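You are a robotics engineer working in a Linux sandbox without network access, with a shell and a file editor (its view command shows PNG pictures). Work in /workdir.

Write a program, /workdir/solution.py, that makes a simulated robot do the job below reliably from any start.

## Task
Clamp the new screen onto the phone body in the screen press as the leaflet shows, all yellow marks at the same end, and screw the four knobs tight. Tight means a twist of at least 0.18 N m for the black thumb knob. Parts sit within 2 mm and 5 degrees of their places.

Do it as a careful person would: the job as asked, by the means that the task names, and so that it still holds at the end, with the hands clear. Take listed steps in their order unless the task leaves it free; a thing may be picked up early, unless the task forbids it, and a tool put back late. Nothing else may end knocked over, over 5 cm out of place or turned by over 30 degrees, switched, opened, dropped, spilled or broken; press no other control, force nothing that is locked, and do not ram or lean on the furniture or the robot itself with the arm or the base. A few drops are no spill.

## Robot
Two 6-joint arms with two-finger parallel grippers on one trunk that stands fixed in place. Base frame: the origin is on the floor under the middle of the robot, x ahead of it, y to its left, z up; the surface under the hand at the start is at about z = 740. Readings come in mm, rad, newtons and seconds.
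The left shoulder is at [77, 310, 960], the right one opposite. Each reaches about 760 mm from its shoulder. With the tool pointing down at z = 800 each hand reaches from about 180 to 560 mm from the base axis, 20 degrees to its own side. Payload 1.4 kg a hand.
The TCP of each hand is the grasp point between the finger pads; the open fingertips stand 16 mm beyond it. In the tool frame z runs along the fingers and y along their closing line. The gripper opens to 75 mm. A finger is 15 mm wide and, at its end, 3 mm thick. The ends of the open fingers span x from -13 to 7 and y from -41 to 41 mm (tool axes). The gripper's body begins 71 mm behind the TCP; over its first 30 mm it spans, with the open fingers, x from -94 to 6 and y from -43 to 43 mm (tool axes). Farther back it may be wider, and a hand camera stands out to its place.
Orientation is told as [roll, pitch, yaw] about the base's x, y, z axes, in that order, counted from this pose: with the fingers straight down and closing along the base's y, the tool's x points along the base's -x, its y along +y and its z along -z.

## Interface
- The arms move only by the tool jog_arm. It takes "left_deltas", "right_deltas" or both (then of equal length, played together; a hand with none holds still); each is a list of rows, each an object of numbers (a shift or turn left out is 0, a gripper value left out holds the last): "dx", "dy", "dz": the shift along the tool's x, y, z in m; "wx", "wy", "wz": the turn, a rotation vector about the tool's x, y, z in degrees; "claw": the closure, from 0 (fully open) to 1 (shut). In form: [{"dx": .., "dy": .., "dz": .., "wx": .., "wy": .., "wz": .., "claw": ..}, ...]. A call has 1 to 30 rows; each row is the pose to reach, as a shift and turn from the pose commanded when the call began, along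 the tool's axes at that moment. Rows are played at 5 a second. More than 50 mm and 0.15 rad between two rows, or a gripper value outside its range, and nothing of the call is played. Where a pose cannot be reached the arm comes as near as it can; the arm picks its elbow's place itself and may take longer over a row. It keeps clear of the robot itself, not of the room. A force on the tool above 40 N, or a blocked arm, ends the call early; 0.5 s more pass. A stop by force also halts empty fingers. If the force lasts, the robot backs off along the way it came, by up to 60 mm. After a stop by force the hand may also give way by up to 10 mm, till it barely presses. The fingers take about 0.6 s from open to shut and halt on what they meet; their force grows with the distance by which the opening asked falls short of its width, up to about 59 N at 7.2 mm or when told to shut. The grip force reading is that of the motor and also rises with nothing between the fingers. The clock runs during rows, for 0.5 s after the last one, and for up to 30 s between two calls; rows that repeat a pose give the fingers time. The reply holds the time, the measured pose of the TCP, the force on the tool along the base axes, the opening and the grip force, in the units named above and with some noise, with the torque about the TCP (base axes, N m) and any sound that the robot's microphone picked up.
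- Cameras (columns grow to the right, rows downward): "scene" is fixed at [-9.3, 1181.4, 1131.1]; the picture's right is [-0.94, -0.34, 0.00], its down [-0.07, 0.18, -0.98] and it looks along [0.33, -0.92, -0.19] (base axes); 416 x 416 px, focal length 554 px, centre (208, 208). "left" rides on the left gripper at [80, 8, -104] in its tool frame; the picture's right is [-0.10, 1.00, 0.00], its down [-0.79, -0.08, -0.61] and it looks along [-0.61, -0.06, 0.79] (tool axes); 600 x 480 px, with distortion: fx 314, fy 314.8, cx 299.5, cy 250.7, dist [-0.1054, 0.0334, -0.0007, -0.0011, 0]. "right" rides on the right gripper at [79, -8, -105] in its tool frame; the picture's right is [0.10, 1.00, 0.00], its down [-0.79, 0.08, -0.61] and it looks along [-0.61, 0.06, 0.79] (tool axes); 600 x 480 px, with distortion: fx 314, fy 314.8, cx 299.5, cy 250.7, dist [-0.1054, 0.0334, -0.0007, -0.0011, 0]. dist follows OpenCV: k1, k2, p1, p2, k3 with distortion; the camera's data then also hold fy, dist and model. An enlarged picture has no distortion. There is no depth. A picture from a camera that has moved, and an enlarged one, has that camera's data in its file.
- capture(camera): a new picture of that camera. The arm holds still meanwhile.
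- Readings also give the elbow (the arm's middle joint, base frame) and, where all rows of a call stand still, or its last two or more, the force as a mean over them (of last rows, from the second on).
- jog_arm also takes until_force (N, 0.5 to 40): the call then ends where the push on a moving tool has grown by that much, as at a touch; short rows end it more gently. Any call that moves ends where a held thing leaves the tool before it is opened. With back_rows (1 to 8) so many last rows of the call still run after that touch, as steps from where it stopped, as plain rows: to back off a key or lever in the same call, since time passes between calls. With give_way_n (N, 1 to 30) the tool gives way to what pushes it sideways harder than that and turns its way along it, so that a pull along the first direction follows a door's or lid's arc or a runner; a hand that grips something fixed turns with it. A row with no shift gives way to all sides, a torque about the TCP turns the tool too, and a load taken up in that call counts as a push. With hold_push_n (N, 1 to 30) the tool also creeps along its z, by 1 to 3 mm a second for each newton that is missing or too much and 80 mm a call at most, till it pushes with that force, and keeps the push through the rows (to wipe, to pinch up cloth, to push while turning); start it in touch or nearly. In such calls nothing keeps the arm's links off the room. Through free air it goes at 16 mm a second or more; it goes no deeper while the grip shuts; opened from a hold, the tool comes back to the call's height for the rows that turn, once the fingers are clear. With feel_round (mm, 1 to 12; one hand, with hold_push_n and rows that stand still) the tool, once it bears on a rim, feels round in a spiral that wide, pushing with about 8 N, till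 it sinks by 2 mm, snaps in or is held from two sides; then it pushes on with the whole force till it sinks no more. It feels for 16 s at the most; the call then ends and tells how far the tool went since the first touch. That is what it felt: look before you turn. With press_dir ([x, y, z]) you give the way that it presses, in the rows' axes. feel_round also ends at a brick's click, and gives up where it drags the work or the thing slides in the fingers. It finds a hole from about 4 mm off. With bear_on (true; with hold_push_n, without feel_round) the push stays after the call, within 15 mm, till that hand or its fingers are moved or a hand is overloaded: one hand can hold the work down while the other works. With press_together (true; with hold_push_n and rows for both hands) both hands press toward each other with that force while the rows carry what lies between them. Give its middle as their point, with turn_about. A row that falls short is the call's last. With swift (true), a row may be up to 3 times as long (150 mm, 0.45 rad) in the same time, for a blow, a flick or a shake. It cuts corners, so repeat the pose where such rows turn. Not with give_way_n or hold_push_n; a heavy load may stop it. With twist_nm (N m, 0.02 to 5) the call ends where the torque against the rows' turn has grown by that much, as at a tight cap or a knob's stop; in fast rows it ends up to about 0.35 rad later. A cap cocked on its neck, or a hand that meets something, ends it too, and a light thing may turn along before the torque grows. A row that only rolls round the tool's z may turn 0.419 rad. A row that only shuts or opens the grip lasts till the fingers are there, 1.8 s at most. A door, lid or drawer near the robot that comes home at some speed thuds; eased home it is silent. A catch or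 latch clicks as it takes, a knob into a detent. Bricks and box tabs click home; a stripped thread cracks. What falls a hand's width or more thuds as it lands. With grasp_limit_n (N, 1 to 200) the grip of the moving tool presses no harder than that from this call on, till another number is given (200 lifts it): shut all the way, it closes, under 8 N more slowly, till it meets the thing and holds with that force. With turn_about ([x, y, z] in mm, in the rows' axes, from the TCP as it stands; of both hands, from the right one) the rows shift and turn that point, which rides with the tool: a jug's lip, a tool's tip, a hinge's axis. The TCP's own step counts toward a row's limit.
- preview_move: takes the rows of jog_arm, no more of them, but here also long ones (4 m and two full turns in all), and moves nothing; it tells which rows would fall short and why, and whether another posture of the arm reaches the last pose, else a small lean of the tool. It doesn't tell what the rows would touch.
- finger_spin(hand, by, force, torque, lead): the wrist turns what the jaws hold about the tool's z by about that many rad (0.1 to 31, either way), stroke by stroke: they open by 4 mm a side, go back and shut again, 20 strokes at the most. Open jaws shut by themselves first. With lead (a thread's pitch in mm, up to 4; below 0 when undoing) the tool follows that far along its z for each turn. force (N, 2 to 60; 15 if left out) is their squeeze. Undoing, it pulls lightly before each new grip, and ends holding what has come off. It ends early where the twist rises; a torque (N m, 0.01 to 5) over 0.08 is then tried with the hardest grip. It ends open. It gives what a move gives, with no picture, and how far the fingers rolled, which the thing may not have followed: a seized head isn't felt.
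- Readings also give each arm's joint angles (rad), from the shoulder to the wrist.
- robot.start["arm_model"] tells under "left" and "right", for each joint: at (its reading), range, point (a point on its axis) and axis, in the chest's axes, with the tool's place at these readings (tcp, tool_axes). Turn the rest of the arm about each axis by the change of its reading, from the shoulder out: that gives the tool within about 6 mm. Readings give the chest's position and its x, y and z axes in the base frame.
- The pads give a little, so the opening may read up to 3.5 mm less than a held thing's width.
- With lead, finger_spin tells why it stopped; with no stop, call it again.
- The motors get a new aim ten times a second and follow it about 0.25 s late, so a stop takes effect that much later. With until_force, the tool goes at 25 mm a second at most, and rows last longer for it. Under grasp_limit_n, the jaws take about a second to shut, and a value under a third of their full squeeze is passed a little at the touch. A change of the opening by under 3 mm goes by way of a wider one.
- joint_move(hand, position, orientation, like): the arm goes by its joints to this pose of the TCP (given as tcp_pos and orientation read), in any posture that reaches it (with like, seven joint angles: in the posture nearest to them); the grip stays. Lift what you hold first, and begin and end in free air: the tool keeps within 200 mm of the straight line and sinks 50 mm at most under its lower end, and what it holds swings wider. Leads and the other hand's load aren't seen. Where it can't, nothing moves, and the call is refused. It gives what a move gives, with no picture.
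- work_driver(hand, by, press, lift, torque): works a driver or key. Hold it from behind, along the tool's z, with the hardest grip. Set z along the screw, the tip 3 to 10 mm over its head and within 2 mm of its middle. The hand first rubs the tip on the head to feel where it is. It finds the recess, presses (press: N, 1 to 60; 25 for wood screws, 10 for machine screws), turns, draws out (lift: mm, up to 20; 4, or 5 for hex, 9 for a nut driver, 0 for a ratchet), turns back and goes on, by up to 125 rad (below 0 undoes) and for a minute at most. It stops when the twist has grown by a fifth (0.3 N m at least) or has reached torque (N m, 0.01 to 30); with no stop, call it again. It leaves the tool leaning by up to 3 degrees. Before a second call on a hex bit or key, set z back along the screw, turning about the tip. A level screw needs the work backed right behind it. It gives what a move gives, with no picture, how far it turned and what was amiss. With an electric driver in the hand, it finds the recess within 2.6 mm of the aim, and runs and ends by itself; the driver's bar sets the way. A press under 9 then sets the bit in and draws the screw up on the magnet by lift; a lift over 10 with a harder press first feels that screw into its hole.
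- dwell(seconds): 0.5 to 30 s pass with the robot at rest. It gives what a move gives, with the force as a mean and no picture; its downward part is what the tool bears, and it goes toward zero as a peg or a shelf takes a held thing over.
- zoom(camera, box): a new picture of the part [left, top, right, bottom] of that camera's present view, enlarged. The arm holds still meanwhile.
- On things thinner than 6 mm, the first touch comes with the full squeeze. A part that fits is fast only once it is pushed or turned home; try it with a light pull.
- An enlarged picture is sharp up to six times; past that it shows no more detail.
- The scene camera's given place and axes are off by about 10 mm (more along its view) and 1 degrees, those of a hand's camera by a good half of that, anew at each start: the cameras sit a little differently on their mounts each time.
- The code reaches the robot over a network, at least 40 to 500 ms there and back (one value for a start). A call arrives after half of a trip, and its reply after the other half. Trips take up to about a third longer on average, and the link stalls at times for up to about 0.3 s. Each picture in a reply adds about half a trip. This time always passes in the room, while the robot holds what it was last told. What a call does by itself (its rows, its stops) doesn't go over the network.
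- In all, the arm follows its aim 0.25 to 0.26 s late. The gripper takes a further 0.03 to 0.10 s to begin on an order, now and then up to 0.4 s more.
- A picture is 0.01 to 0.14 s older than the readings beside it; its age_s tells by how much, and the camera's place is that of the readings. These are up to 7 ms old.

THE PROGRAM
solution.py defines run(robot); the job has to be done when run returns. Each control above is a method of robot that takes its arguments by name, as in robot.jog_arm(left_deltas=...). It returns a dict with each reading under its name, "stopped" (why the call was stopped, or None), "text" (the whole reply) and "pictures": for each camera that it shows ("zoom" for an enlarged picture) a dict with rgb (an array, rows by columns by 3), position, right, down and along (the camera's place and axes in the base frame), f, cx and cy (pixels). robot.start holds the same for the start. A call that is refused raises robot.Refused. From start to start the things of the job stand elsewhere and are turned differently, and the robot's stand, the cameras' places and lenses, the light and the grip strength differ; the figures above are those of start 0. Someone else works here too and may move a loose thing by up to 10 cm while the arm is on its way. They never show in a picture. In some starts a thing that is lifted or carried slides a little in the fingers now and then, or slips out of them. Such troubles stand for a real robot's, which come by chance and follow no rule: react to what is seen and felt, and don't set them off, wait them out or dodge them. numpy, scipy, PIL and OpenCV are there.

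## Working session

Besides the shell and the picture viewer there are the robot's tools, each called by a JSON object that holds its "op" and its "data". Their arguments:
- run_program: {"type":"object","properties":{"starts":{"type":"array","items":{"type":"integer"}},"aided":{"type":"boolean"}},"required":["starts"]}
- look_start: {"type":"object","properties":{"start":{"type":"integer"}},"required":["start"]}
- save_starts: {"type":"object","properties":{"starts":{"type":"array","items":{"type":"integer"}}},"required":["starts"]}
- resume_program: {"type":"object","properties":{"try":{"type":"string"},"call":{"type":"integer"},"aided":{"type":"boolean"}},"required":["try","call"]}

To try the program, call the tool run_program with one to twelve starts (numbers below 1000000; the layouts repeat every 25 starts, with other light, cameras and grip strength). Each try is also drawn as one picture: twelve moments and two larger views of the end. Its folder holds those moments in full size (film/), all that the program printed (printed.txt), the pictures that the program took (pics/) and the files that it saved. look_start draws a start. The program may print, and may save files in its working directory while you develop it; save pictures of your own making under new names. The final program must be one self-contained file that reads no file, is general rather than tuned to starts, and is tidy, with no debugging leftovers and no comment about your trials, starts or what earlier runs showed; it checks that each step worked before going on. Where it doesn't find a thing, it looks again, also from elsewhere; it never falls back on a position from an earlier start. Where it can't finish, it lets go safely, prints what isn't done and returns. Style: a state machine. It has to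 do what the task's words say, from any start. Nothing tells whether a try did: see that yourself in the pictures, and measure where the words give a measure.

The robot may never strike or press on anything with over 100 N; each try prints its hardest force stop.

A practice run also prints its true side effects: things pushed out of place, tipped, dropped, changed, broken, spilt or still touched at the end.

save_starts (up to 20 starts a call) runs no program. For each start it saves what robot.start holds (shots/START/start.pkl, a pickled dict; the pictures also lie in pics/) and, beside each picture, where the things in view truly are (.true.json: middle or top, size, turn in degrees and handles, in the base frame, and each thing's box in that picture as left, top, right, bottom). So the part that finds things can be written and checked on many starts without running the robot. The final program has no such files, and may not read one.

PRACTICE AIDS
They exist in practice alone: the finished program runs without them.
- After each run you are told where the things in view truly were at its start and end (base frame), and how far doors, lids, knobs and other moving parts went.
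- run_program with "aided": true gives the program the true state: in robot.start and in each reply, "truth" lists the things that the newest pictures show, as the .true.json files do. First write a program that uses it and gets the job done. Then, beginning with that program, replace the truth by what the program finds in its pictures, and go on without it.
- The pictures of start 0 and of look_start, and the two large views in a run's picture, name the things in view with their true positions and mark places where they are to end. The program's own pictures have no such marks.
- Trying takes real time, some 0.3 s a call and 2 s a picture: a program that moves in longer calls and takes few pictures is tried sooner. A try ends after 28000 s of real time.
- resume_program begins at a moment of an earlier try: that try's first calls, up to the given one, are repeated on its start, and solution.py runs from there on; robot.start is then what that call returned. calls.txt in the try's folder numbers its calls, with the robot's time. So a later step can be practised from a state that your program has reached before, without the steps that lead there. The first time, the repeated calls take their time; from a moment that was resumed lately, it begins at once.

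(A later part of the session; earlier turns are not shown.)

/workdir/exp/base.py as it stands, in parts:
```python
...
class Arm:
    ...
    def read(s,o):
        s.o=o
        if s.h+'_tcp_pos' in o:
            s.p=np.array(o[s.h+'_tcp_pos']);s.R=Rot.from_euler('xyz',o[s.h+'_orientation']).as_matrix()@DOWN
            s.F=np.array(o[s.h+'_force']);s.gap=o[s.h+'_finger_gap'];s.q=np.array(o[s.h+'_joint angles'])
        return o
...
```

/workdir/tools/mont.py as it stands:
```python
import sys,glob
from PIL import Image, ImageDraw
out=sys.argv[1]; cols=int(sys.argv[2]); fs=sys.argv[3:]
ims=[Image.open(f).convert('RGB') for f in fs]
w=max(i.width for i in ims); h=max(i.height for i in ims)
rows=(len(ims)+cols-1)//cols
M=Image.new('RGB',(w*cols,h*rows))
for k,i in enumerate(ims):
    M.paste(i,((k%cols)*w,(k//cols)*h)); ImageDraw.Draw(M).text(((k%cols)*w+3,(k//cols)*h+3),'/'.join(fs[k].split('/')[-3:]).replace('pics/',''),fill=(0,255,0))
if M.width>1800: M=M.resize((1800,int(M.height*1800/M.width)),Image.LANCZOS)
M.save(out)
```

{"op": "run_program", "data": {"starts": [12,13,1,24], "aided": true}}

```text
start 12: the program crashed; ended at 86 s after 71 calls; force stops 0; side effects: press board is still touched; press plate is still touched; picture: runs/007_start12/film.png
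truly, at the start (base frame, mm): red silicone pad middle [600.0, 230.0, 757.0], turned -90.0 degrees; purple phone body middle [600.0, 328.0, 758.0], turned -90.0 degrees; new black screen middle [600.0, -30.0, 756.0], turned -90.0 degrees; padded press plate middle [600.0, -128.0, 760.0], turned -90.0 degrees; blue clamp bar middle [495.0, 339.0, 753.0], turned -95.0 degrees; blue clamp bar middle [410.0, 288.0, 753.0], turned 117.0 degrees; white nylon collar middle [429.0, -34.0, 752.0], turned 131.0 degrees; white nylon collar middle [412.0, 47.0, 752.0], turned 0.0 degrees; white nylon collar middle [549.0, -213.0, 752.0], turned -5.0 degrees; white nylon collar middle [337.0, -202.0, 744.0], turned -85.0 degrees; black thumb knob middle [356.0, -7.0, 747.0], turned -65.0 degrees; black thumb knob middle [304.0, -14.0, 747.0], turned -87.0 degrees; black thumb knob middle [326.0, -87.0, 747.0], turned -174.0 degrees; black thumb knob middle [385.0, -137.0, 752.0], turned -113.0 degrees; screen press base middle [538.0, 100.0, 779.0], turned -90.0 degrees; beige work board middle [538.0, 100.0, 747.0], turned -90.0 degrees
truly, at the end (base frame, mm): red silicone pad middle [600.0, 230.0, 757.0], turned -90.0 degrees; purple phone body middle [600.0, 328.0, 758.0], turned -90.0 degrees; new black screen middle [600.0, -30.0, 756.0], turned -90.0 degrees; padded press plate middle [620.0, -128.0, 760.0], turned -93.0 degrees; blue clamp bar middle [495.0, 339.0, 753.0], turned -95.0 degrees; blue clamp bar middle [410.0, 288.0, 753.0], turned 117.0 degrees; white nylon collar middle [429.0, -34.0, 752.0], turned 131.0 degrees; white nylon collar middle [412.0, 47.0, 752.0], turned 0.0 degrees; white nylon collar middle [549.0, -213.0, 752.0], turned -5.0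 degrees; white nylon collar middle [337.0, -202.0, 744.0], turned -85.0 degrees; black thumb knob middle [356.0, -7.0, 747.0], turned -65.0 degrees; black thumb knob middle [304.0, -14.0, 747.0], turned -87.0 degrees; black thumb knob middle [326.0, -87.0, 747.0], turned -174.0 degrees; black thumb knob middle [385.0, -137.0, 752.0], turned -113.0 degrees; screen press base middle [538.0, 100.0, 779.0], turned -90.0 degrees; beige work board middle [538.0, 100.0, 747.0], turned -90.0 degrees
Traceback (most recent call last):
  File "solution.py", line 111, in run
    R.go(P+[0,0,45],tool(0,10),hold=3);R.pic(n);zoomat(R,P,30,n)
                                                ~~~~~~^^^^^^^^^^
  File "solution.py", line 91, in zoomat
    a.pic(tag,box=box)
    ~~~~~^^^^^^^^^^^^^
  File "solution.py", line 42, in pic
    o=s.r.zoom(camera=cam,box=box) if box else s.r.capture(camera=cam)
      ~~~~~~~~^^^^^^^^^^^^^^^^^^^^
Refused: -273 is not a number from 0 to 600

start 13: the program ran to its end; ended at 89 s after 72 calls; force stops 0; side effects: none; picture: runs/007_start13/film.png
truly, at the start (base frame, mm): red silicone pad middle [600.0, 230.0, 757.0], turned -90.0 degrees; purple phone body middle [600.0, 328.0, 758.0], turned -90.0 degrees; new black screen middle [600.0, -30.0, 756.0], turned -90.0 degrees; padded press plate middle [600.0, -128.0, 760.0], turned -90.0 degrees; blue clamp bar middle [460.0, 334.0, 753.0], turned -5.0 degrees; blue clamp bar middle [303.0, 234.0, 745.0], turned 50.0 degrees; white nylon collar middle [371.0, 104.0, 744.0], turned -165.0 degrees; white nylon collar middle [661.0, 42.0, 752.0], turned -83.0 degrees; white nylon collar middle [320.0, -201.0, 744.0], turned 75.0 degrees; white nylon collar middle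 [394.0, -19.0, 747.0], turned -87.0 degrees; black thumb knob middle [377.0, 53.0, 747.0], turned 92.0 degrees; black thumb knob middle [460.0, -14.0, 755.0], turned 86.0 degrees; black thumb knob middle [337.0, -135.0, 747.0], turned 53.0 degrees; black thumb knob middle [427.0, -195.0, 755.0], turned 56.0 degrees; screen press base middle [538.0, 100.0, 779.0], turned -90.0 degrees; beige work board middle [538.0, 100.0, 747.0], turned -90.0 degrees
truly, at the end (base frame, mm): red silicone pad middle [600.0, 230.0, 757.0], turned -90.0 degrees; purple phone body middle [600.0, 328.0, 758.0], turned -90.0 degrees; new black screen middle [600.0, -30.0, 756.0], turned -90.0 degrees; padded press plate middle [600.0, -128.0, 760.0], turned -90.0 degrees; blue clamp bar middle [460.0, 334.0, 753.0], turned -5.0 degrees; blue clamp bar middle [303.0, 234.0, 745.0], turned 50.0 degrees; white nylon collar middle [371.0, 104.0, 744.0], turned -165.0 degrees; white nylon collar middle [661.0, 42.0, 752.0], turned -83.0 degrees; white nylon collar middle [320.0, -201.0, 744.0], turned 75.0 degrees; white nylon collar middle [394.0, -19.0, 747.0], turned -87.0 degrees; black thumb knob middle [377.0, 53.0, 747.0], turned 92.0 degrees; black thumb knob middle [460.0, -14.0, 755.0], turned 86.0 degrees; black thumb knob middle [337.0, -135.0, 747.0], turned 53.0 degrees; black thumb knob middle [427.0, -195.0, 755.0], turned 56.0 degrees; screen press base middle [538.0, 100.0, 779.0], turned -90.0 degrees; beige work board middle [538.0, 100.0, 747.0], turned -90.0 degrees

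start 1: the program ran to its end; ended at 58 s after 58 calls; force stops 0; side effects: none; picture: runs/007_start1/film.png
truly, at the start (base frame, mm): red silicone pad middle [600.0, 230.0, 757.0], turned -90.0 degrees; purple phone body middle [600.0, 328.0, 758.0], turned -90.0 degrees; new black screen middle [600.0, -30.0, 756.0], turned -90.0 degrees; padded press plate middle [600.0, -128.0, 760.0], turned -90.0 degrees; blue clamp bar middle [253.0, 208.0, 745.0], turned -142.0 degrees; blue clamp bar middle [435.0, 340.0, 753.0], turned 95.0 degrees; white nylon collar middle [502.0, 226.0, 752.0], turned -162.0 degrees; white nylon collar middle [499.0, -122.0, 752.0], turned -143.0 degrees; white nylon collar middle [654.0, -243.0, 744.0], turned -30.0 degrees; white nylon collar middle [543.0, -193.0, 752.0], turned 169.0 degrees; black thumb knob middle [373.0, 67.0, 747.0], turned 101.0 degrees; black thumb knob middle [360.0, 18.0, 747.0], turned -62.0 degrees; black thumb knob middle [332.0, -72.0, 747.0], turned 150.0 degrees; black thumb knob middle [355.0, -169.0, 747.0], turned 66.0 degrees; screen press base middle [538.0, 100.0, 779.0], turned -90.0 degrees; beige work board middle [538.0, 100.0, 747.0], turned -90.0 degrees
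truly, at the end (base frame, mm): red silicone pad middle [600.0, 230.0, 757.0], turned -90.0 degrees; purple phone body middle [600.0, 328.0, 758.0], turned -90.0 degrees; new black screen middle [600.0, -30.0, 756.0], turned -90.0 degrees; padded press plate middle [600.0, -128.0, 760.0], turned -90.0 degrees; blue clamp bar middle [253.0, 208.0, 745.0], turned -142.0 degrees; blue clamp bar middle [435.0, 340.0, 753.0], turned 95.0 degrees; white nylon collar middle [502.0, 226.0, 752.0], turned -162.0 degrees; white nylon collar middle [499.0, -122.0, 752.0], turned -143.0 degrees; white nylon collar middle [654.0, -243.0, 744.0], turned -30.0 degrees; white nylon collar middle [543.0, -193.0, 752.0], turned 169.0 degrees; black thumb knob middle [373.0, 67.0, 747.0], turned 101.0 degrees; black thumb knob middle [360.0, 18.0, 747.0], turned -62.0 degrees; black thumb knob middle [332.0, -72.0, 747.0], turned 150.0 degrees; black thumb knob middle [355.0, -169.0, 747.0], turned 66.0 degrees; screen press base middle [538.0, 100.0, 779.0], turned -90.0 degrees; beige work board middle [538.0, 100.0, 747.0], turned -90.0 degrees

start 24: the program ran to its end; ended at 64 s after 72 calls; force stops 0; side effects: none; picture: runs/007_start24/film.png
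truly, at the start (base frame, mm): red silicone pad middle [600.0, 230.0, 757.0], turned -90.0 degrees; purple phone body middle [600.0, 328.0, 758.0], turned -90.0 degrees; new black screen middle [600.0, -30.0, 756.0], turned -90.0 degrees; padded press plate middle [600.0, -128.0, 760.0], turned -90.0 degrees; blue clamp bar middle [493.0, 280.0, 753.0], turned -90.0 degrees; blue clamp bar middle [608.0, 414.0, 753.0], turned -178.0 degrees; white nylon collar middle [405.0, -66.0, 752.0], turned 96.0 degrees; white nylon collar middle [477.0, -146.0, 752.0], turned 110.0 degrees; white nylon collar middle [337.0, 1.0, 744.0], turned -79.0 degrees; white nylon collar middle [428.0, -276.0, 744.0], turned 43.0 degrees; black thumb knob middle [416.0, 52.0, 755.0], turned -83.0 degrees; black thumb knob middle [439.0, -5.0, 755.0], turned 163.0 degrees; black thumb knob middle [394.0, -146.0, 749.0], turned 116.0 degrees; black thumb knob middle [391.0, -205.0, 752.0], turned -138.0 degrees; screen press base middle [538.0, 100.0, 779.0], turned -90.0 degrees; beige work board middle [538.0, 100.0, 747.0], turned -90.0 degrees
truly, at the end (base frame, mm): red silicone pad middle [600.0, 230.0, 757.0], turned -90.0 degrees; purple phone body middle [600.0, 328.0, 758.0], turned -90.0 degrees; new black screen middle [600.0, -30.0, 756.0], turned -90.0 degrees; padded press plate middle [600.0, -128.0, 760.0], turned -90.0 degrees; blue clamp bar middle [493.0, 280.0, 753.0], turned -90.0 degrees; blue clamp bar middle [608.0, 414.0, 753.0], turned -178.0 degrees; white nylon collar middle [405.0, -66.0, 752.0], turned 96.0 degrees; white nylon collar middle [477.0, -146.0, 752.0], turned 110.0 degrees; white nylon collar middle [337.0, 1.0, 744.0], turned -79.0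 degrees; white nylon collar middle [428.0, -276.0, 744.0], turned 43.0 degrees; black thumb knob middle [416.0, 52.0, 755.0], turned -83.0 degrees; black thumb knob middle [439.0, -5.0, 755.0], turned 163.0 degrees; black thumb knob middle [394.0, -146.0, 749.0], turned 116.0 degrees; black thumb knob middle [413.0, -195.0, 756.0], turned -137.0 degrees; screen press base middle [538.0, 100.0, 779.0], turned -90.0 degrees; beige work board middle [538.0, 100.0, 747.0], turned -90.0 degrees
```

```bash
cd /workdir; python3 tools/mont.py /tmp/m1.png 4 $(ls runs/007_start12/pics/*zoom.png | sed -n '1,3p;7,8p;10,13p;15,30p')
```

```text
(no output)
```

View /tmp/m1.png

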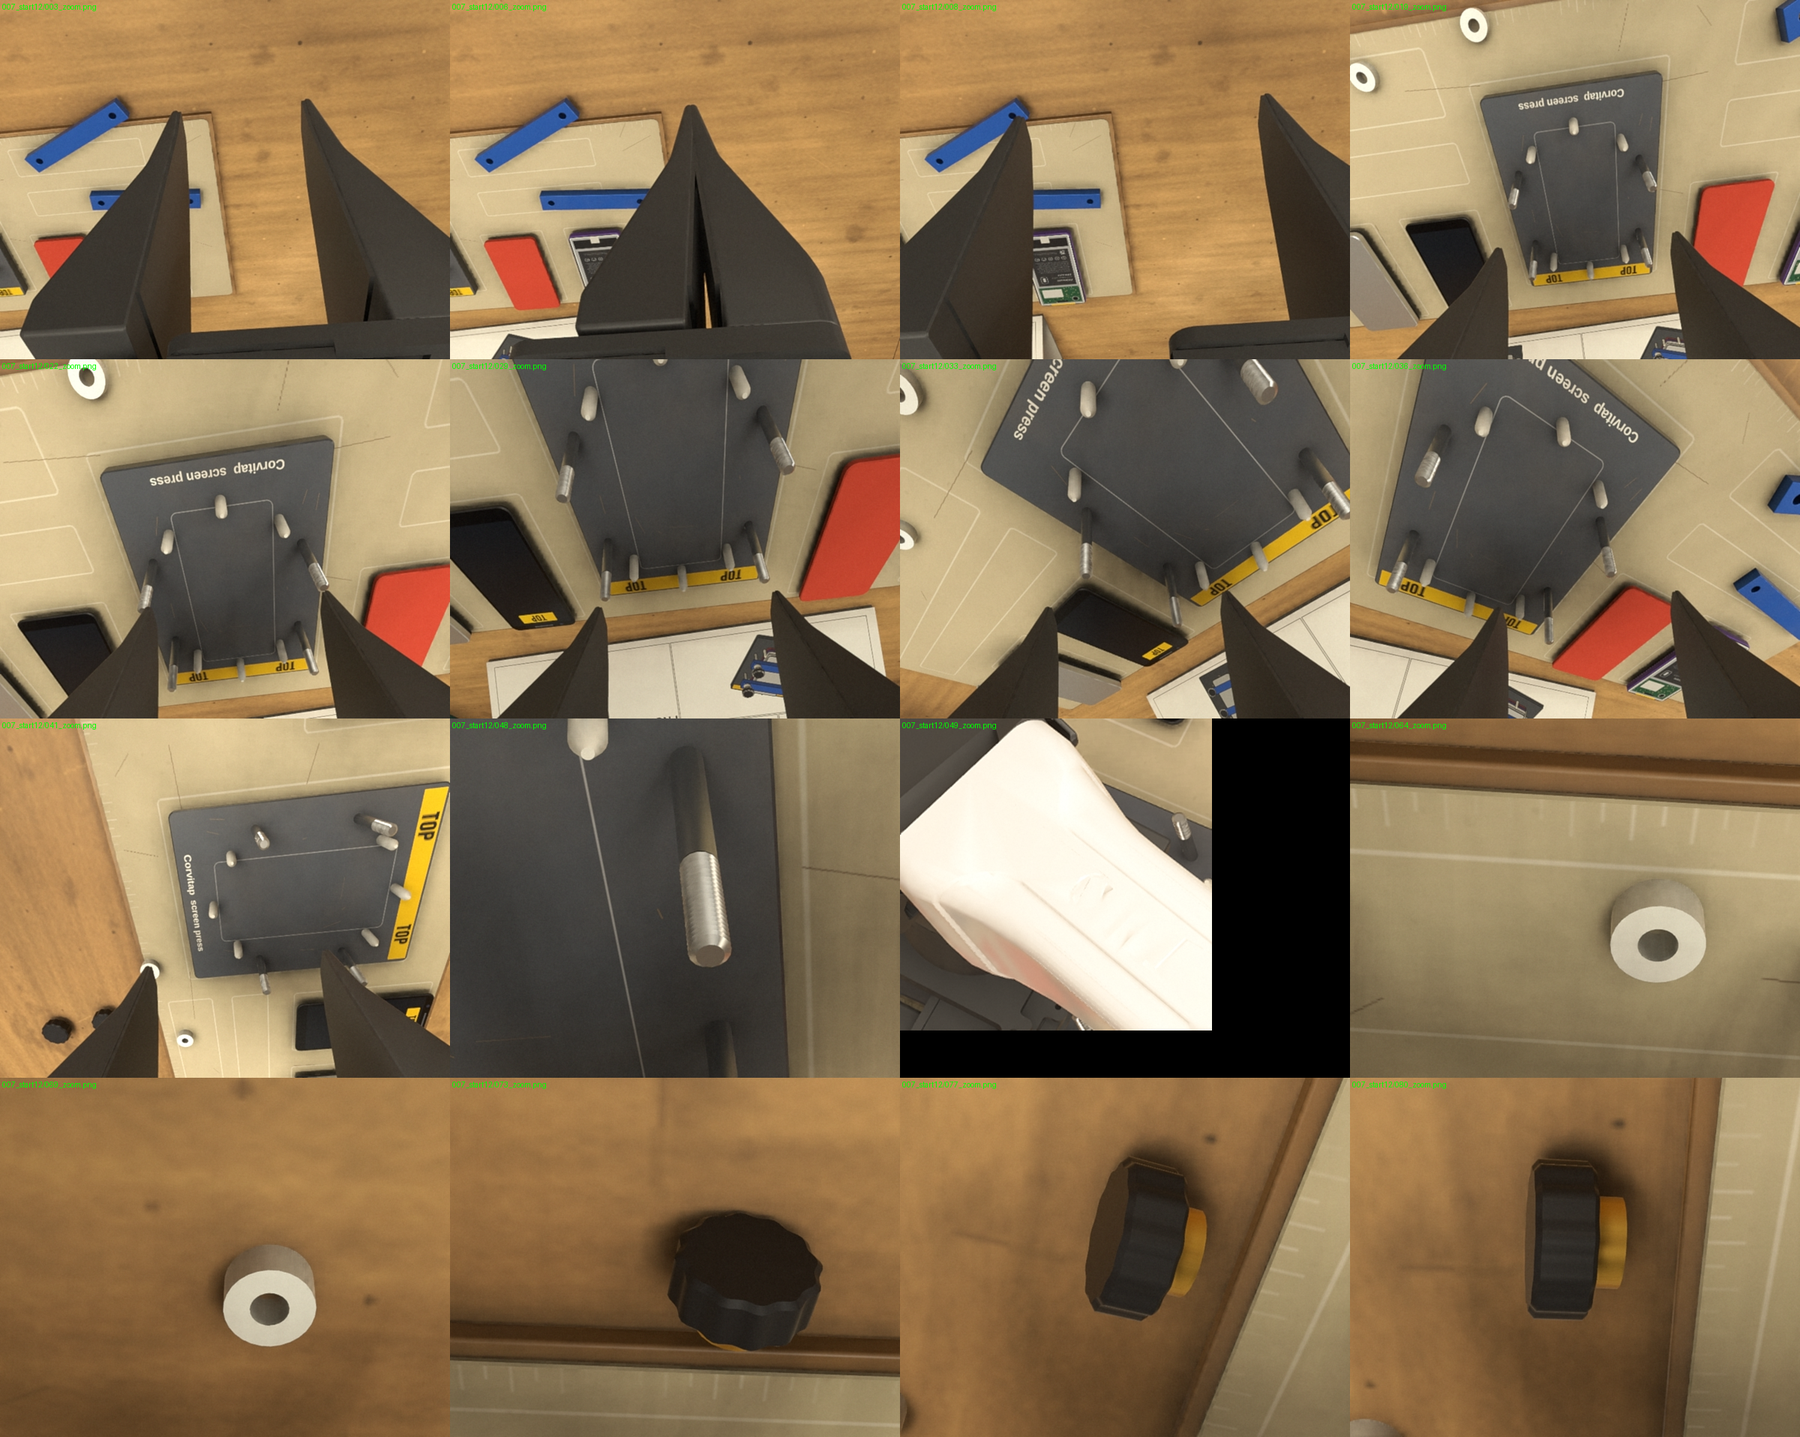

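```bash
cd /workdir && cat > tools/g1.py <<'E'
import pickle,sys,glob,numpy as np,cv2
from scipy.optimize import least_squares
np.set_printoptions(precision=2,suppress=True,linewidth=170)
L=pickle.load(open('runs/007_start24/log.pkl','rb'))
E=[e for e in L if e['kind']=='pic' and e['tag']=='base' and e['box']]
ims=[cv2.resize(E[i]['pic']['rgb'][...,::-1],None,fx=1.5,fy=1.5,interpolation=cv2.INTER_CUBIC) for i in (1,6)]
cv2.imwrite('/tmp/m1.png',np.hstack(ims))
E
python3 tools/g1.py
```

```text
(no output)
```

View /tmp/m1.png

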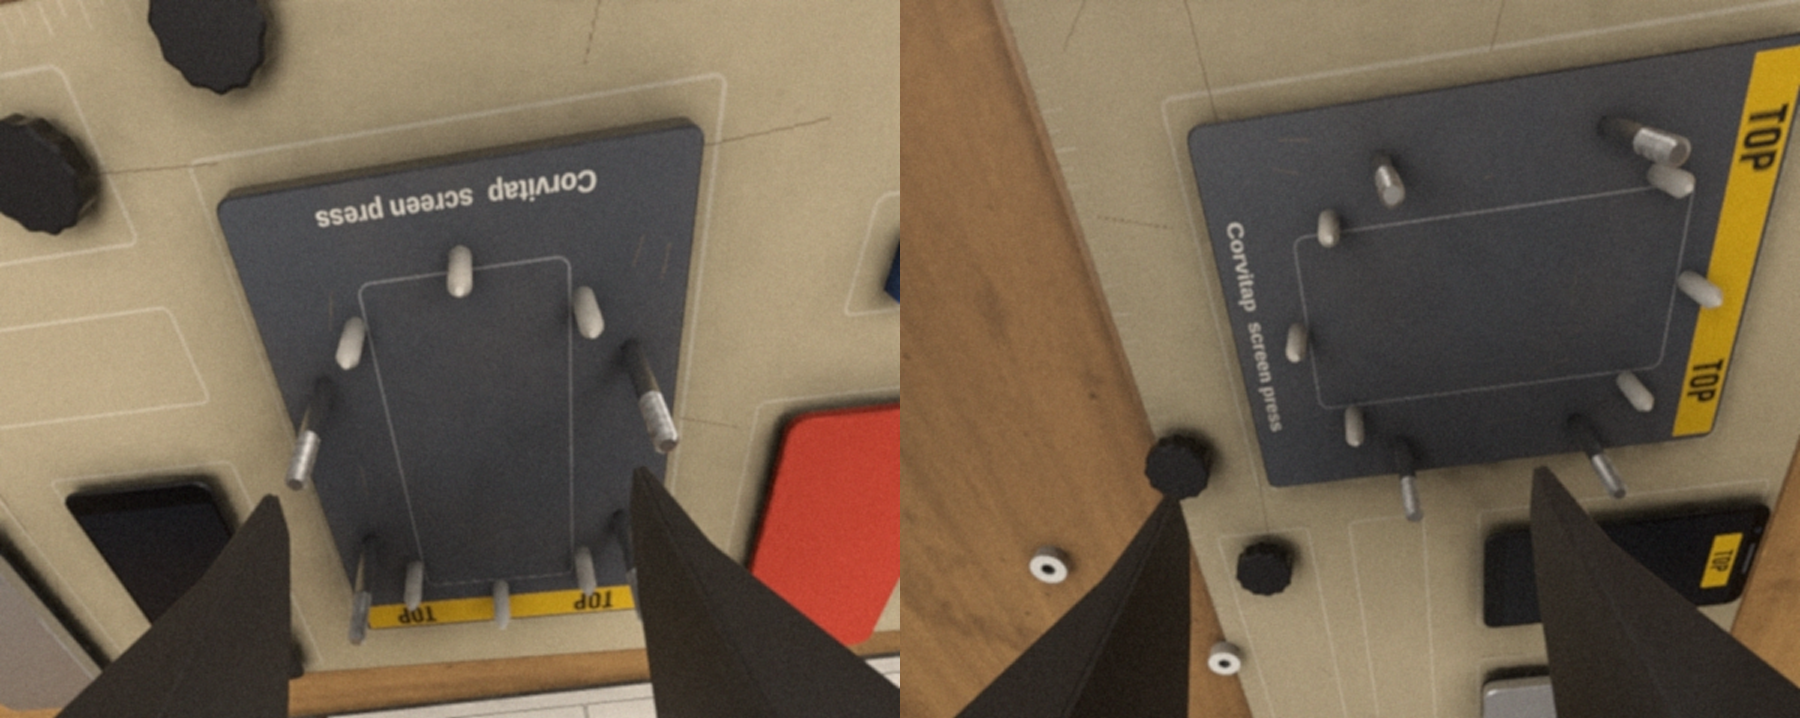

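```bash
cd /workdir && cat >> tools/g1.py <<'E'
from scipy.spatial.transform import Rotation as Rot
def pts(g):
    a,b,sx,sy,sh,px,py,ex,ph,x1,x2,y1=g
    A=[((-88,-62,0),(214,200)),((-88,62,0),(704,124)),((-a,-b,0),(358,288)),((-a,b,0),(570,255)),((a,-b,0),(426,586)),((a,b,0),(572,573)),
    ((-sx,-sy,sh),(296,482)),((-sx,sy,sh),(666,441)),((sx,-sy,sh),(356,640)),((-px,-py,ph),(346,368)),((-px,py,ph),(594,337)),((-ex,0,ph),(460,296)),((ex,0,ph),(502,628)),((px,-py,ph),(412,608)),((px,py,ph),(588,596)),
    ((-px,-py,0),(354,327)),((-px,py,0),(584,296)),((-ex,0,0),(460,256))]
    B=[((-88,62,0),(1185,128)),((-88,-62,0),(1269,488)),((88,-62,0),(1714,434)),((-a,b,0),(1293,240)),((-a,-b,0),(1321,408)),((a,-b,0),(1661,366)),
    ((-sx,sy,sh),(1392,196)),((sx,sy,sh),(1677,151)),((-sx,-sy,sh),(1413,515)),((sx,-sy,sh),(1618,490)),((-px,py,ph),(1329,240)),((-ex,0,ph),(1295,358)),((-px,-py,ph),(1354,444)),((px,-py,ph),(1650,408)),((ex,0,ph),(1720,304)),((px,py,ph),(1692,188)),
    ((x1,y1,0),(1755,52)),((x1,-y1,0),(1672,435)),((x2,-y1,0),(1709,430))]
    return A,[(p,(u[0]-900,u[1])) for p,u in B]
def res(x):
    out=[]
    for k,(i,S) in enumerate(zip((1,6),pts(x[12:]))):
        p=E[i]['pic'];R=Rot.from_rotvec(x[6*k+3:6*k+6]).as_matrix()@np.array([p['right'],p['down'],p['along']]).T
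        c=(np.array([s[0] for s in S])+[538,100,758]-p['position']-x[6*k:6*k+3])@R
        out.append((c[:,:2]/c[:,2:]*p['f']+[p['cx'],p['cy']]-np.array([s[1] for s in S])/1.5).ravel())
    return np.concatenate(out)
r=least_squares(res,np.r_[np.zeros(12),62,30,35,48,52,50,33,66,25,72,86,60])
print(r.x[12:],r.x[:3],np.degrees(r.x[3:6]),r.x[6:9],np.degrees(r.x[9:12]),r.fun.std())
E
python3 tools/g1.py
```

```text
[62.08 29.59 33.24 47.19 49.77 50.2  33.09 65.52 23.91 71.68 85.89 59.18] [ 0.13  3.88 -4.49] [-1.53 -0.96 -2.77] [ 4.56 -0.13 -6.7 ] [-2.08  0.51 -2.5 ] 0.719778981531102
```

```bash
cd /workdir
mkdir -p src && cat > src/10_geom.py <<'E'
# ---------------------------------------------------------------- geometry

EX, EY, EZ = np.eye(3)
FINGERS_DOWN = np.diag([-1.0, 1.0, -1.0])


def rot(vector):
    return cv2.Rodrigues(np.asarray(vector, float))[0]


def rot_vector(matrix):
    return Rotation.from_matrix(matrix).as_rotvec()


def pose(position=(0, 0, 0), rotation=None):
    out = np.eye(4)
    out[:3, 3] = position
    if rotation is not None:
        out[:3, :3] = rotation
    return out


def nudge(twist):
    """The pose of a shift (mm) and a rotation vector (rad)."""
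    return pose(twist[:3], rot(twist[3:]))


def twist_of(frame):
    return np.r_[frame[:3, 3], rot_vector(frame[:3, :3])]


def inverse(frame):
    return pose(-frame[:3, :3].T @ frame[:3, 3], frame[:3, :3].T)


def apply(frame, points):
    return np.asarray(points, float) @ frame[:3, :3].T + frame[:3, 3]


def shifted(frame, shift):
    return pose(frame[:3, 3] + shift, frame[:3, :3])


def unit(vectors):
    vectors = np.asarray(vectors, float)
    return vectors / np.maximum(np.linalg.norm(vectors, axis=-1, keepdims=True), 1e-9)


def wrap(angle, period=2 * np.pi):
    return (angle + period / 2) % period - period / 2


def heading(vector):
    return np.arctan2(vector[1], vector[0])


def level(position, yaw=0.0):
    return pose(position, rot(EZ * yaw))


def tool_rotation(yaw, lean):
    """Closing line level, the fingers leaning by `lean` toward the direction `yaw`."""
    return rot(EZ * yaw) @ rot(-EY * lean) @ FINGERS_DOWN

E
cat > tools/g2.py <<'E'
import pickle,sys,glob,numpy as np,cv2
from scipy.spatial.transform import Rotation
from scipy.optimize import least_squares
from scipy.ndimage import gaussian_filter1d
exec(open('src/10_geom.py').read())
np.set_printoptions(precision=2,suppress=True,linewidth=170)
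class View:
    def __init__(s,p):
        s.rgb=p['rgb'].astype(np.float32);s.f=np.array([p['f'],p.get('fy',p['f'])]);s.c=np.array([p['cx'],p['cy']])-0.5;s.d=np.array(p.get('dist',np.zeros(5)))
        s.pose=pose(p['position'],np.array([p['right'],p['down'],p['along']]).T)
        u,_,v=np.linalg.svd(s.pose[:3,:3]);s.pose[:3,:3]=u@v
    def project(s,P):
        xy=P[...,:2]/np.maximum(P[...,2:],1);x,y=xy[...,0],xy[...,1];r=x*x+y*y;k1,k2,p1,p2,k3=s.d
        g=1+r*(k1+r*(k2+r*k3))
        return np.stack([x*g+2*p1*x*y+p2*(r+2*x*x),y*g+p1*(r+2*y*y)+2*p2*x*y],-1)*s.f+s.c
    def sample(s,uv):
        uv=uv.astype(np.float32);return cv2.remap(s.rgb,uv[...,0],uv[...,1],cv2.INTER_CUBIC,borderMode=cv2.BORDER_REPLICATE)
    def inside(s,uv,m):
        h,w=s.rgb.shape[:2];return (uv[...,0]>m)&(uv[...,0]<w-1-m)&(uv[...,1]>m)&(uv[...,1]<h-1-m)
def seg(a,b,out,kind,n):
    a,b=np.array(a,float),np.array(b,float);t=np.linspace(0,1,n)[:,None]
    return np.c_[a+(b-a)*t,np.tile(unit(b-a),(n,1)),np.tile(out,(n,1)),np.full(n,kind)]
G0=dict(a=62,b=29.5,sx=33,sy=47,sh=50,px=50,py=33,ex=65.5,x1=72,x2=86,th=12,sr=3,pr=3)
def model(eye,g):
    S=[]
    for s in (-1,1):
        z=-g['th'] if s*eye[1]>62 else 0;S.append(seg((-80,62*s,z),(80,62*s,z),(0,s,0),0,40))
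        z=-g['th'] if s*eye[0]>88 else 0
        if s<0:S.append(seg((88*s,-54,z),(88*s,54,z),(s,0,0),0,30))
        S.append(seg((-56,g['b']*s,0),(56,g['b']*s,0),(0,s,0),2,30));S.append(seg((g['a']*s,-24,0),(g['a']*s,24,0),(s,0,0),2,14))
    S.append(seg((g['x1'],-56,0),(g['x1'],56,0),(-1,0,0),1,30));S.append(seg((g['x2'],-56,0),(g['x2'],56,0),(1,0,0),1,30))
    def cyl(c,r,z0,z1,kind,top=False):
        c=np.r_[c,0];v=unit((c-eye)*[1,1,0]);n=np.cross(EZ,v)
        for s in(-1,1):S.append(seg(c+s*r*n+z0*EZ,c+s*r*n+z1*EZ,s*n,kind,8))
        if top:
            P=c+v*(r-.6)+g['sh']*EZ;S.append(seg(P-.3*n,P+.3*n,v+EZ,kind,3))
    for s in(-1,1):
        cyl((g['ex']*s,0),g['pr'],6,17,4)
        for t in(-1,1):cyl((g['sx']*s,g['sy']*t),g['sr'],35,48,3,True);cyl((g['px']*s,g['py']*t),g['pr'],6,17,4)
    return np.vstack(S)
def measure(v,T,M,L):
    uv=v.project(apply(T,M[:,:3]));t=unit(v.project(apply(T,M[:,:3]+.1*M[:,3:6]))-uv);n=np.c_[-t[:,1],t[:,0]]
    n*=np.sign(((v.project(apply(T,M[:,:3]+.1*M[:,6:9]))-uv)*n).sum(1))[:,None]
    k=np.arange(-L-4,L+4.1,.5)
    pr=sum(v.sample(uv[:,None]+k[None,:,None]*n[:,None]+j*t[:,None]) for j in(-1.5,-.5,.5,1.5))/4
    d=gaussian_filter1d(pr,1.6,1,order=1)*2;d2=-gaussian_filter1d(pr,2.4,1,order=2).mean(2)*6
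    sc=np.choose(M[:,9].astype(int)[:,None],[d.mean(2),-(d@[.5,.5,-1]),d2,np.linalg.norm(d,axis=2)/1.7,-d.mean(2)])[:,7:-7];k=k[7:-7]
    pk=(sc[:,1:-1]>sc[:,:-2])&(sc[:,1:-1]>=sc[:,2:])
    i=np.argmax(sc[:,1:-1]*pk*np.exp(-.5*(k[1:-1]/L)**2),1)+1;r=np.arange(len(i))
    a,b,c=sc[r,i-1],sc[r,i],sc[r,i+1];off=k[i]+.25*(a-c)/np.minimum(a-2*b+c,-1e-6)
    ok=(b>2.5)&pk[r,i-1]&v.inside(uv,4)&(apply(T,M[:,:3])[:,2]>30)
    return uv+off[:,None]*n,n,ok
def coarse(v,T):
    M=model(inverse(T)[:3,3],G0);M=M[M[:,9]<2]
    im=cv2.GaussianBlur(v.rgb,(0,0),v.f[0]/200);lum=im.mean(2);ye=(im@[.5,.5,-1])/(lum+20)
    best=(-1e9,)
    g=np.radians(np.arange(-9,9.1,.5));W=np.array([(a,b,0) for a in g for b in g]);Rs=Rotation.from_rotvec(W).as_matrix()
    for roll in np.radians([-8,-5,-2.5,0,2.5,5,8]):
      for dz in(-12,0,12):
        T1=nudge([0,0,dz,0,0,roll])@T;val=[]
        for s in(-1,1):
            uv=v.project(np.einsum('kij,nj->kni',Rs,apply(T1,M[:,:3]+s*3*M[:,6:9])));ok=v.inside(uv,1);uv=np.where(ok[...,None],uv,0).astype(int)
            val.append((ye[uv[...,1],uv[...,0]],ok))
        sc=(np.clip((val[1][0]-val[0][0])*np.where(M[:,9]==0,1,-1),-.3,.3)*val[0][1]*val[1][1]).sum(1);k=sc.argmax()
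        if sc[k]>best[0]:best=(sc[k],pose((0,0,0),Rs[k])@T1)
    return best[1]
def fit(v,T,g=G0,Ls=(10,7,5,3,2,2)):
    for L in Ls:
        eye=inverse(T)[:3,3];M=model(eye,g);q,n,ok=measure(v,T,M,L)
        f=lambda x:((v.project(apply(T@nudge(x*[1,1,1,.01,.01,.01]),M[ok,:3]))-q[ok])*n[ok]).sum(1)
        r=least_squares(f,np.zeros(6),loss='cauchy',f_scale=L/6);T=T@nudge(r.x*[1,1,1,.01,.01,.01])
    return T,(eye,q,n,ok),r.fun
if __name__=='__main__':
  out=[];ims=[]
  for f in sorted(glob.glob('runs/007*/log.pkl')):
    print(f)
    for e in pickle.load(open(f,'rb')):
        if e['kind']=='pic' and e['tag']=='base':
            v=View(e['pic']);B=pose((538,100,760))
            T,m,r=fit(v,coarse(v,inverse(v.pose)@B) if not e['box'] else T)
            C=B@inverse(T);Tt=pose(e['p'],e['R']);Tr=C@inverse(v.pose)@Tt
            if not e['box']:print(e['h'],'n',(abs(r)<.7).sum(),'%.2f'%np.median(abs(r)),'cam',C[:3,3]-v.pose[:3,3],'tcp',Tr[:3,3]-Tt[:3,3],'ang',np.degrees(rot_vector(C[:3,:3]@v.pose[:3,:3].T)),'tool',np.degrees(rot_vector(Tt[:3,:3].T@Tr[:3,:3])))
            out.append((f,e,T,m))
            if not e['box'] and '24' in f:
                im=e['pic']['rgb'].copy()
                for u in v.project(apply(T,model(m[0],G0)[:,:3])).round().astype(int):
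                    if 0<=u[0]<600 and 0<=u[1]<480: im[u[1],u[0]]=(0,255,0)
                ims.append(im)
  pickle.dump(out,open('/tmp/fits.pkl','wb'))
  cv2.imwrite('/tmp/m1.png',np.vstack([np.hstack(ims[i:i+3]) for i in (3,6)])[...,::-1])
E
time python3 tools/g2.py
```

```text
runs/007_start1/log.pkl
left n 378 0.13 cam [ 3.78  3.7  -5.21] tcp [ 3.48  5.12 -5.6 ] ang [0.16 0.24 0.75] tool [-0.23  0.23 -0.73]
left n 376 0.15 cam [ 4.03  3.93 -6.07] tcp [ 3.13  5.27 -6.98] ang [0.19 0.57 0.65] tool [-0.26  0.58 -0.62]
left n 284 0.13 cam [ 4.67  4.97 -5.34] tcp [ 3.99  5.92 -6.46] ang [-0.11  0.59  0.57] tool [-0.1   0.59 -0.57]
left n 300 0.12 cam [ 4.54  4.5  -4.54] tcp [ 4.04  5.58 -5.41] ang [-0.02  0.45  0.57] tool [-0.19  0.45 -0.55]
left n 311 0.19 cam [ 4.4   2.65 -5.83] tcp [ 4.42  3.83 -7.15] ang [0.16 0.84 0.74] tool [ 0.17  0.72 -0.86]
left n 346 0.15 cam [ 1.95  3.85 -5.16] tcp [ 1.15  4.77 -5.3 ] ang [0.31 0.32 0.33] tool [-0.51  0.05 -0.21]
left n 359 0.21 cam [ 2.65  2.64 -6.39] tcp [ 2.78  2.73 -6.46] ang [0.09 0.59 0.89] tool [ 0.59  0.12 -0.89]
left n 218 0.16 cam [ 5.08  1.67 -4.28] tcp [ 3.81  1.5  -6.52] ang [ 0.01  1.24 -0.1 ] tool [ 0.52  1.11 -0.18]
left n 298 0.23 cam [ 3.19  3.48 -6.11] tcp [ 2.36  3.43 -6.98] ang [-0.36  0.56  0.31] tool [ 0.31  0.55 -0.37]
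right n 292 0.25 cam [  4.99 -24.57   5.68] tcp [ -6.03 -22.79  -3.35] ang [-2.58  4.3   4.  ] tool [-2.04  4.97 -3.52]
right n 273 0.26 cam [  3.4  -23.89   2.46] tcp [ -6.88 -21.57  -6.91] ang [-2.83  3.94  4.08] tool [-2.03  4.83 -3.57]
right n 288 0.33 cam [  6.43 -15.26  -3.54] tcp [ -3.95 -15.34  -9.04] ang [-1.92  3.33  3.57] tool [-3.86  2.98 -1.94]
right n 321 0.20 cam [ -2.02 -19.95   3.12] tcp [ -8.27 -16.54  -7.13] ang [-3.54  4.9   3.79] tool [ 1.6   4.97 -4.86]
runs/007_start13/log.pkl
left n 370 0.16 cam [-1.43  2.99 -3.5 ] tcp [-2.75  3.68 -4.74] ang [ 2.79  0.55 -2.65] tool [-2.53  0.59  2.88]
left n 341 0.17 cam [-0.54  3.33 -3.61] tcp [-2.42  4.07 -5.38] ang [ 2.9   0.93 -2.7 ] tool [-2.6   0.92  2.99]
left n 302 0.12 cam [-0.06  3.21 -4.06] tcp [-1.63  3.19 -6.46] ang [ 3.28  1.04 -2.15] tool [-2.32  1.04  3.16]
left n 315 0.15 cam [-0.05  3.1  -2.69] tcp [-1.46  3.   -4.89] ang [ 3.3   0.89 -2.15] tool [-2.3   0.92  3.19]
left n 300 0.21 cam [ 5.86  4.93 -1.98] tcp [ 2.9   7.15 -7.36] ang [ 3.49  0.37 -1.76] tool [-1.49  2.68  2.45]
left n 354 0.17 cam [-4.66  1.36 -5.8 ] tcp [-3.44  1.57 -4.38] ang [ 2.96  1.12 -2.7 ] tool [-2.24 -1.    3.36]
left n 357 0.20 cam [11.61 -0.09  2.  ] tcp [ 7.24  5.8  -1.96] ang [ 3.    0.42 -2.68] tool [0.38 2.94 2.74]
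left n 216 0.17 cam [ 3.34  2.72 -2.17] tcp [ 0.26  2.71 -7.72] ang [ 3.6   1.01 -2.  ] tool [-1.49  2.51  3.08]
left n 276 0.17 cam [ 0.2   4.08 -3.35] tcp [-1.98  3.86 -5.52] ang [ 2.55  1.1  -2.67] tool [-2.08  1.14  3.03]
right n 295 0.24 cam [-6.04 -5.84  4.03] tcp [-4.16 -2.27 10.28] ang [ 1.24 -3.29  1.51] tool [ 0.55 -3.32 -1.83]
right n 290 0.21 cam [-7.18 -3.57  2.96] tcp [-5.99 -0.03  9.63] ang [ 1.12 -3.49  1.65] tool [ 0.55 -3.39 -2.09]
right n 319 0.26 cam [-0.13  1.14  5.6 ] tcp [0.59 2.06 8.25] ang [ 0.09 -4.05  1.39] tool [ 2.59 -1.52 -3.06]
right n 320 0.16 cam [-11.08  -0.98   1.29] tcp [-8.09  2.8   8.3 ] ang [ 0.96 -3.33  1.39] tool [-1.45 -3.32 -0.9 ]
runs/007_start24/log.pkl
left n 337 0.22 cam [ 1.02  3.74 -2.61] tcp [ 2.18 -3.56 -0.57] ang [-1.71 -1.07 -2.86] tool [ 1.99 -1.01  2.69]
left n 335 0.22 cam [ 0.56  4.28 -3.16] tcp [ 1.54 -3.02 -1.42] ang [-1.63 -0.92 -2.93] tool [ 1.94 -0.92  2.73]
left n 256 0.18 cam [ 1.83  4.99 -1.72] tcp [ 2.21 -2.21 -0.02] ang [-0.9  -0.8  -3.17] tool [ 1.96 -0.78  2.65]
left n 274 0.17 cam [ 1.14  4.42 -1.25] tcp [ 1.67 -2.83  0.89] ang [-0.77 -1.02 -3.27] tool [ 1.91 -0.99  2.78]
left n 260 0.22 cam [ 5.85  4.57 -3.32] tcp [ 2.36 -1.02 -0.07] ang [-1.52 -0.79 -2.98] tool [ 1.58 -1.63  2.58]
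left n 331 0.24 cam [-3.51  4.85 -0.4 ] tcp [ 0.63 -0.91 -0.04] ang [-0.8  -0.77 -3.09] tool [ 1.83 -0.1   2.72]
left n 332 0.24 cam [ 5.86  0.32 -5.03] tcp [ 1.   -3.25 -1.88] ang [-2.16  0.75 -2.48] tool [ 0.79 -2.21  2.42]
left n 187 0.19 cam [ 4.09  4.79 -1.21] tcp [ 0.48 -3.08  1.51] ang [-1.04 -0.87 -3.9 ] tool [ 2.39 -1.23  3.13]
left n 273 0.28 cam [ 0.9   6.77 -3.98] tcp [ 1.99 -1.76 -1.54] ang [-2.11 -1.17 -3.15] tool [ 2.58 -1.18  2.77]
right n 299 0.26 cam [-7.19 -3.95 12.4 ] tcp [-6.68 -3.31 13.68] ang [-2.31 -3.15  2.49] tool [ 2.72 -0.94 -3.63]
right n 309 0.28 cam [-8.77 -1.67 10.85] tcp [-8.32 -1.33 11.91] ang [-2.71 -3.34  2.22] tool [ 2.92 -0.81 -3.78]
right n 296 0.23 cam [-2.51 -0.87 13.46] tcp [-3.32 -2.45  9.62] ang [-2.9  -3.2   1.93] tool [ 2.59  1.59 -3.63]
right n 324 0.15 cam [-9.94  0.92  6.5 ] tcp [-7.54  2.13 11.7 ] ang [-3.12 -2.81  2.09] tool [ 1.92 -2.74 -3.29]
real	1m32.407s
user	1m22.487s
sys	0m9.356s
```

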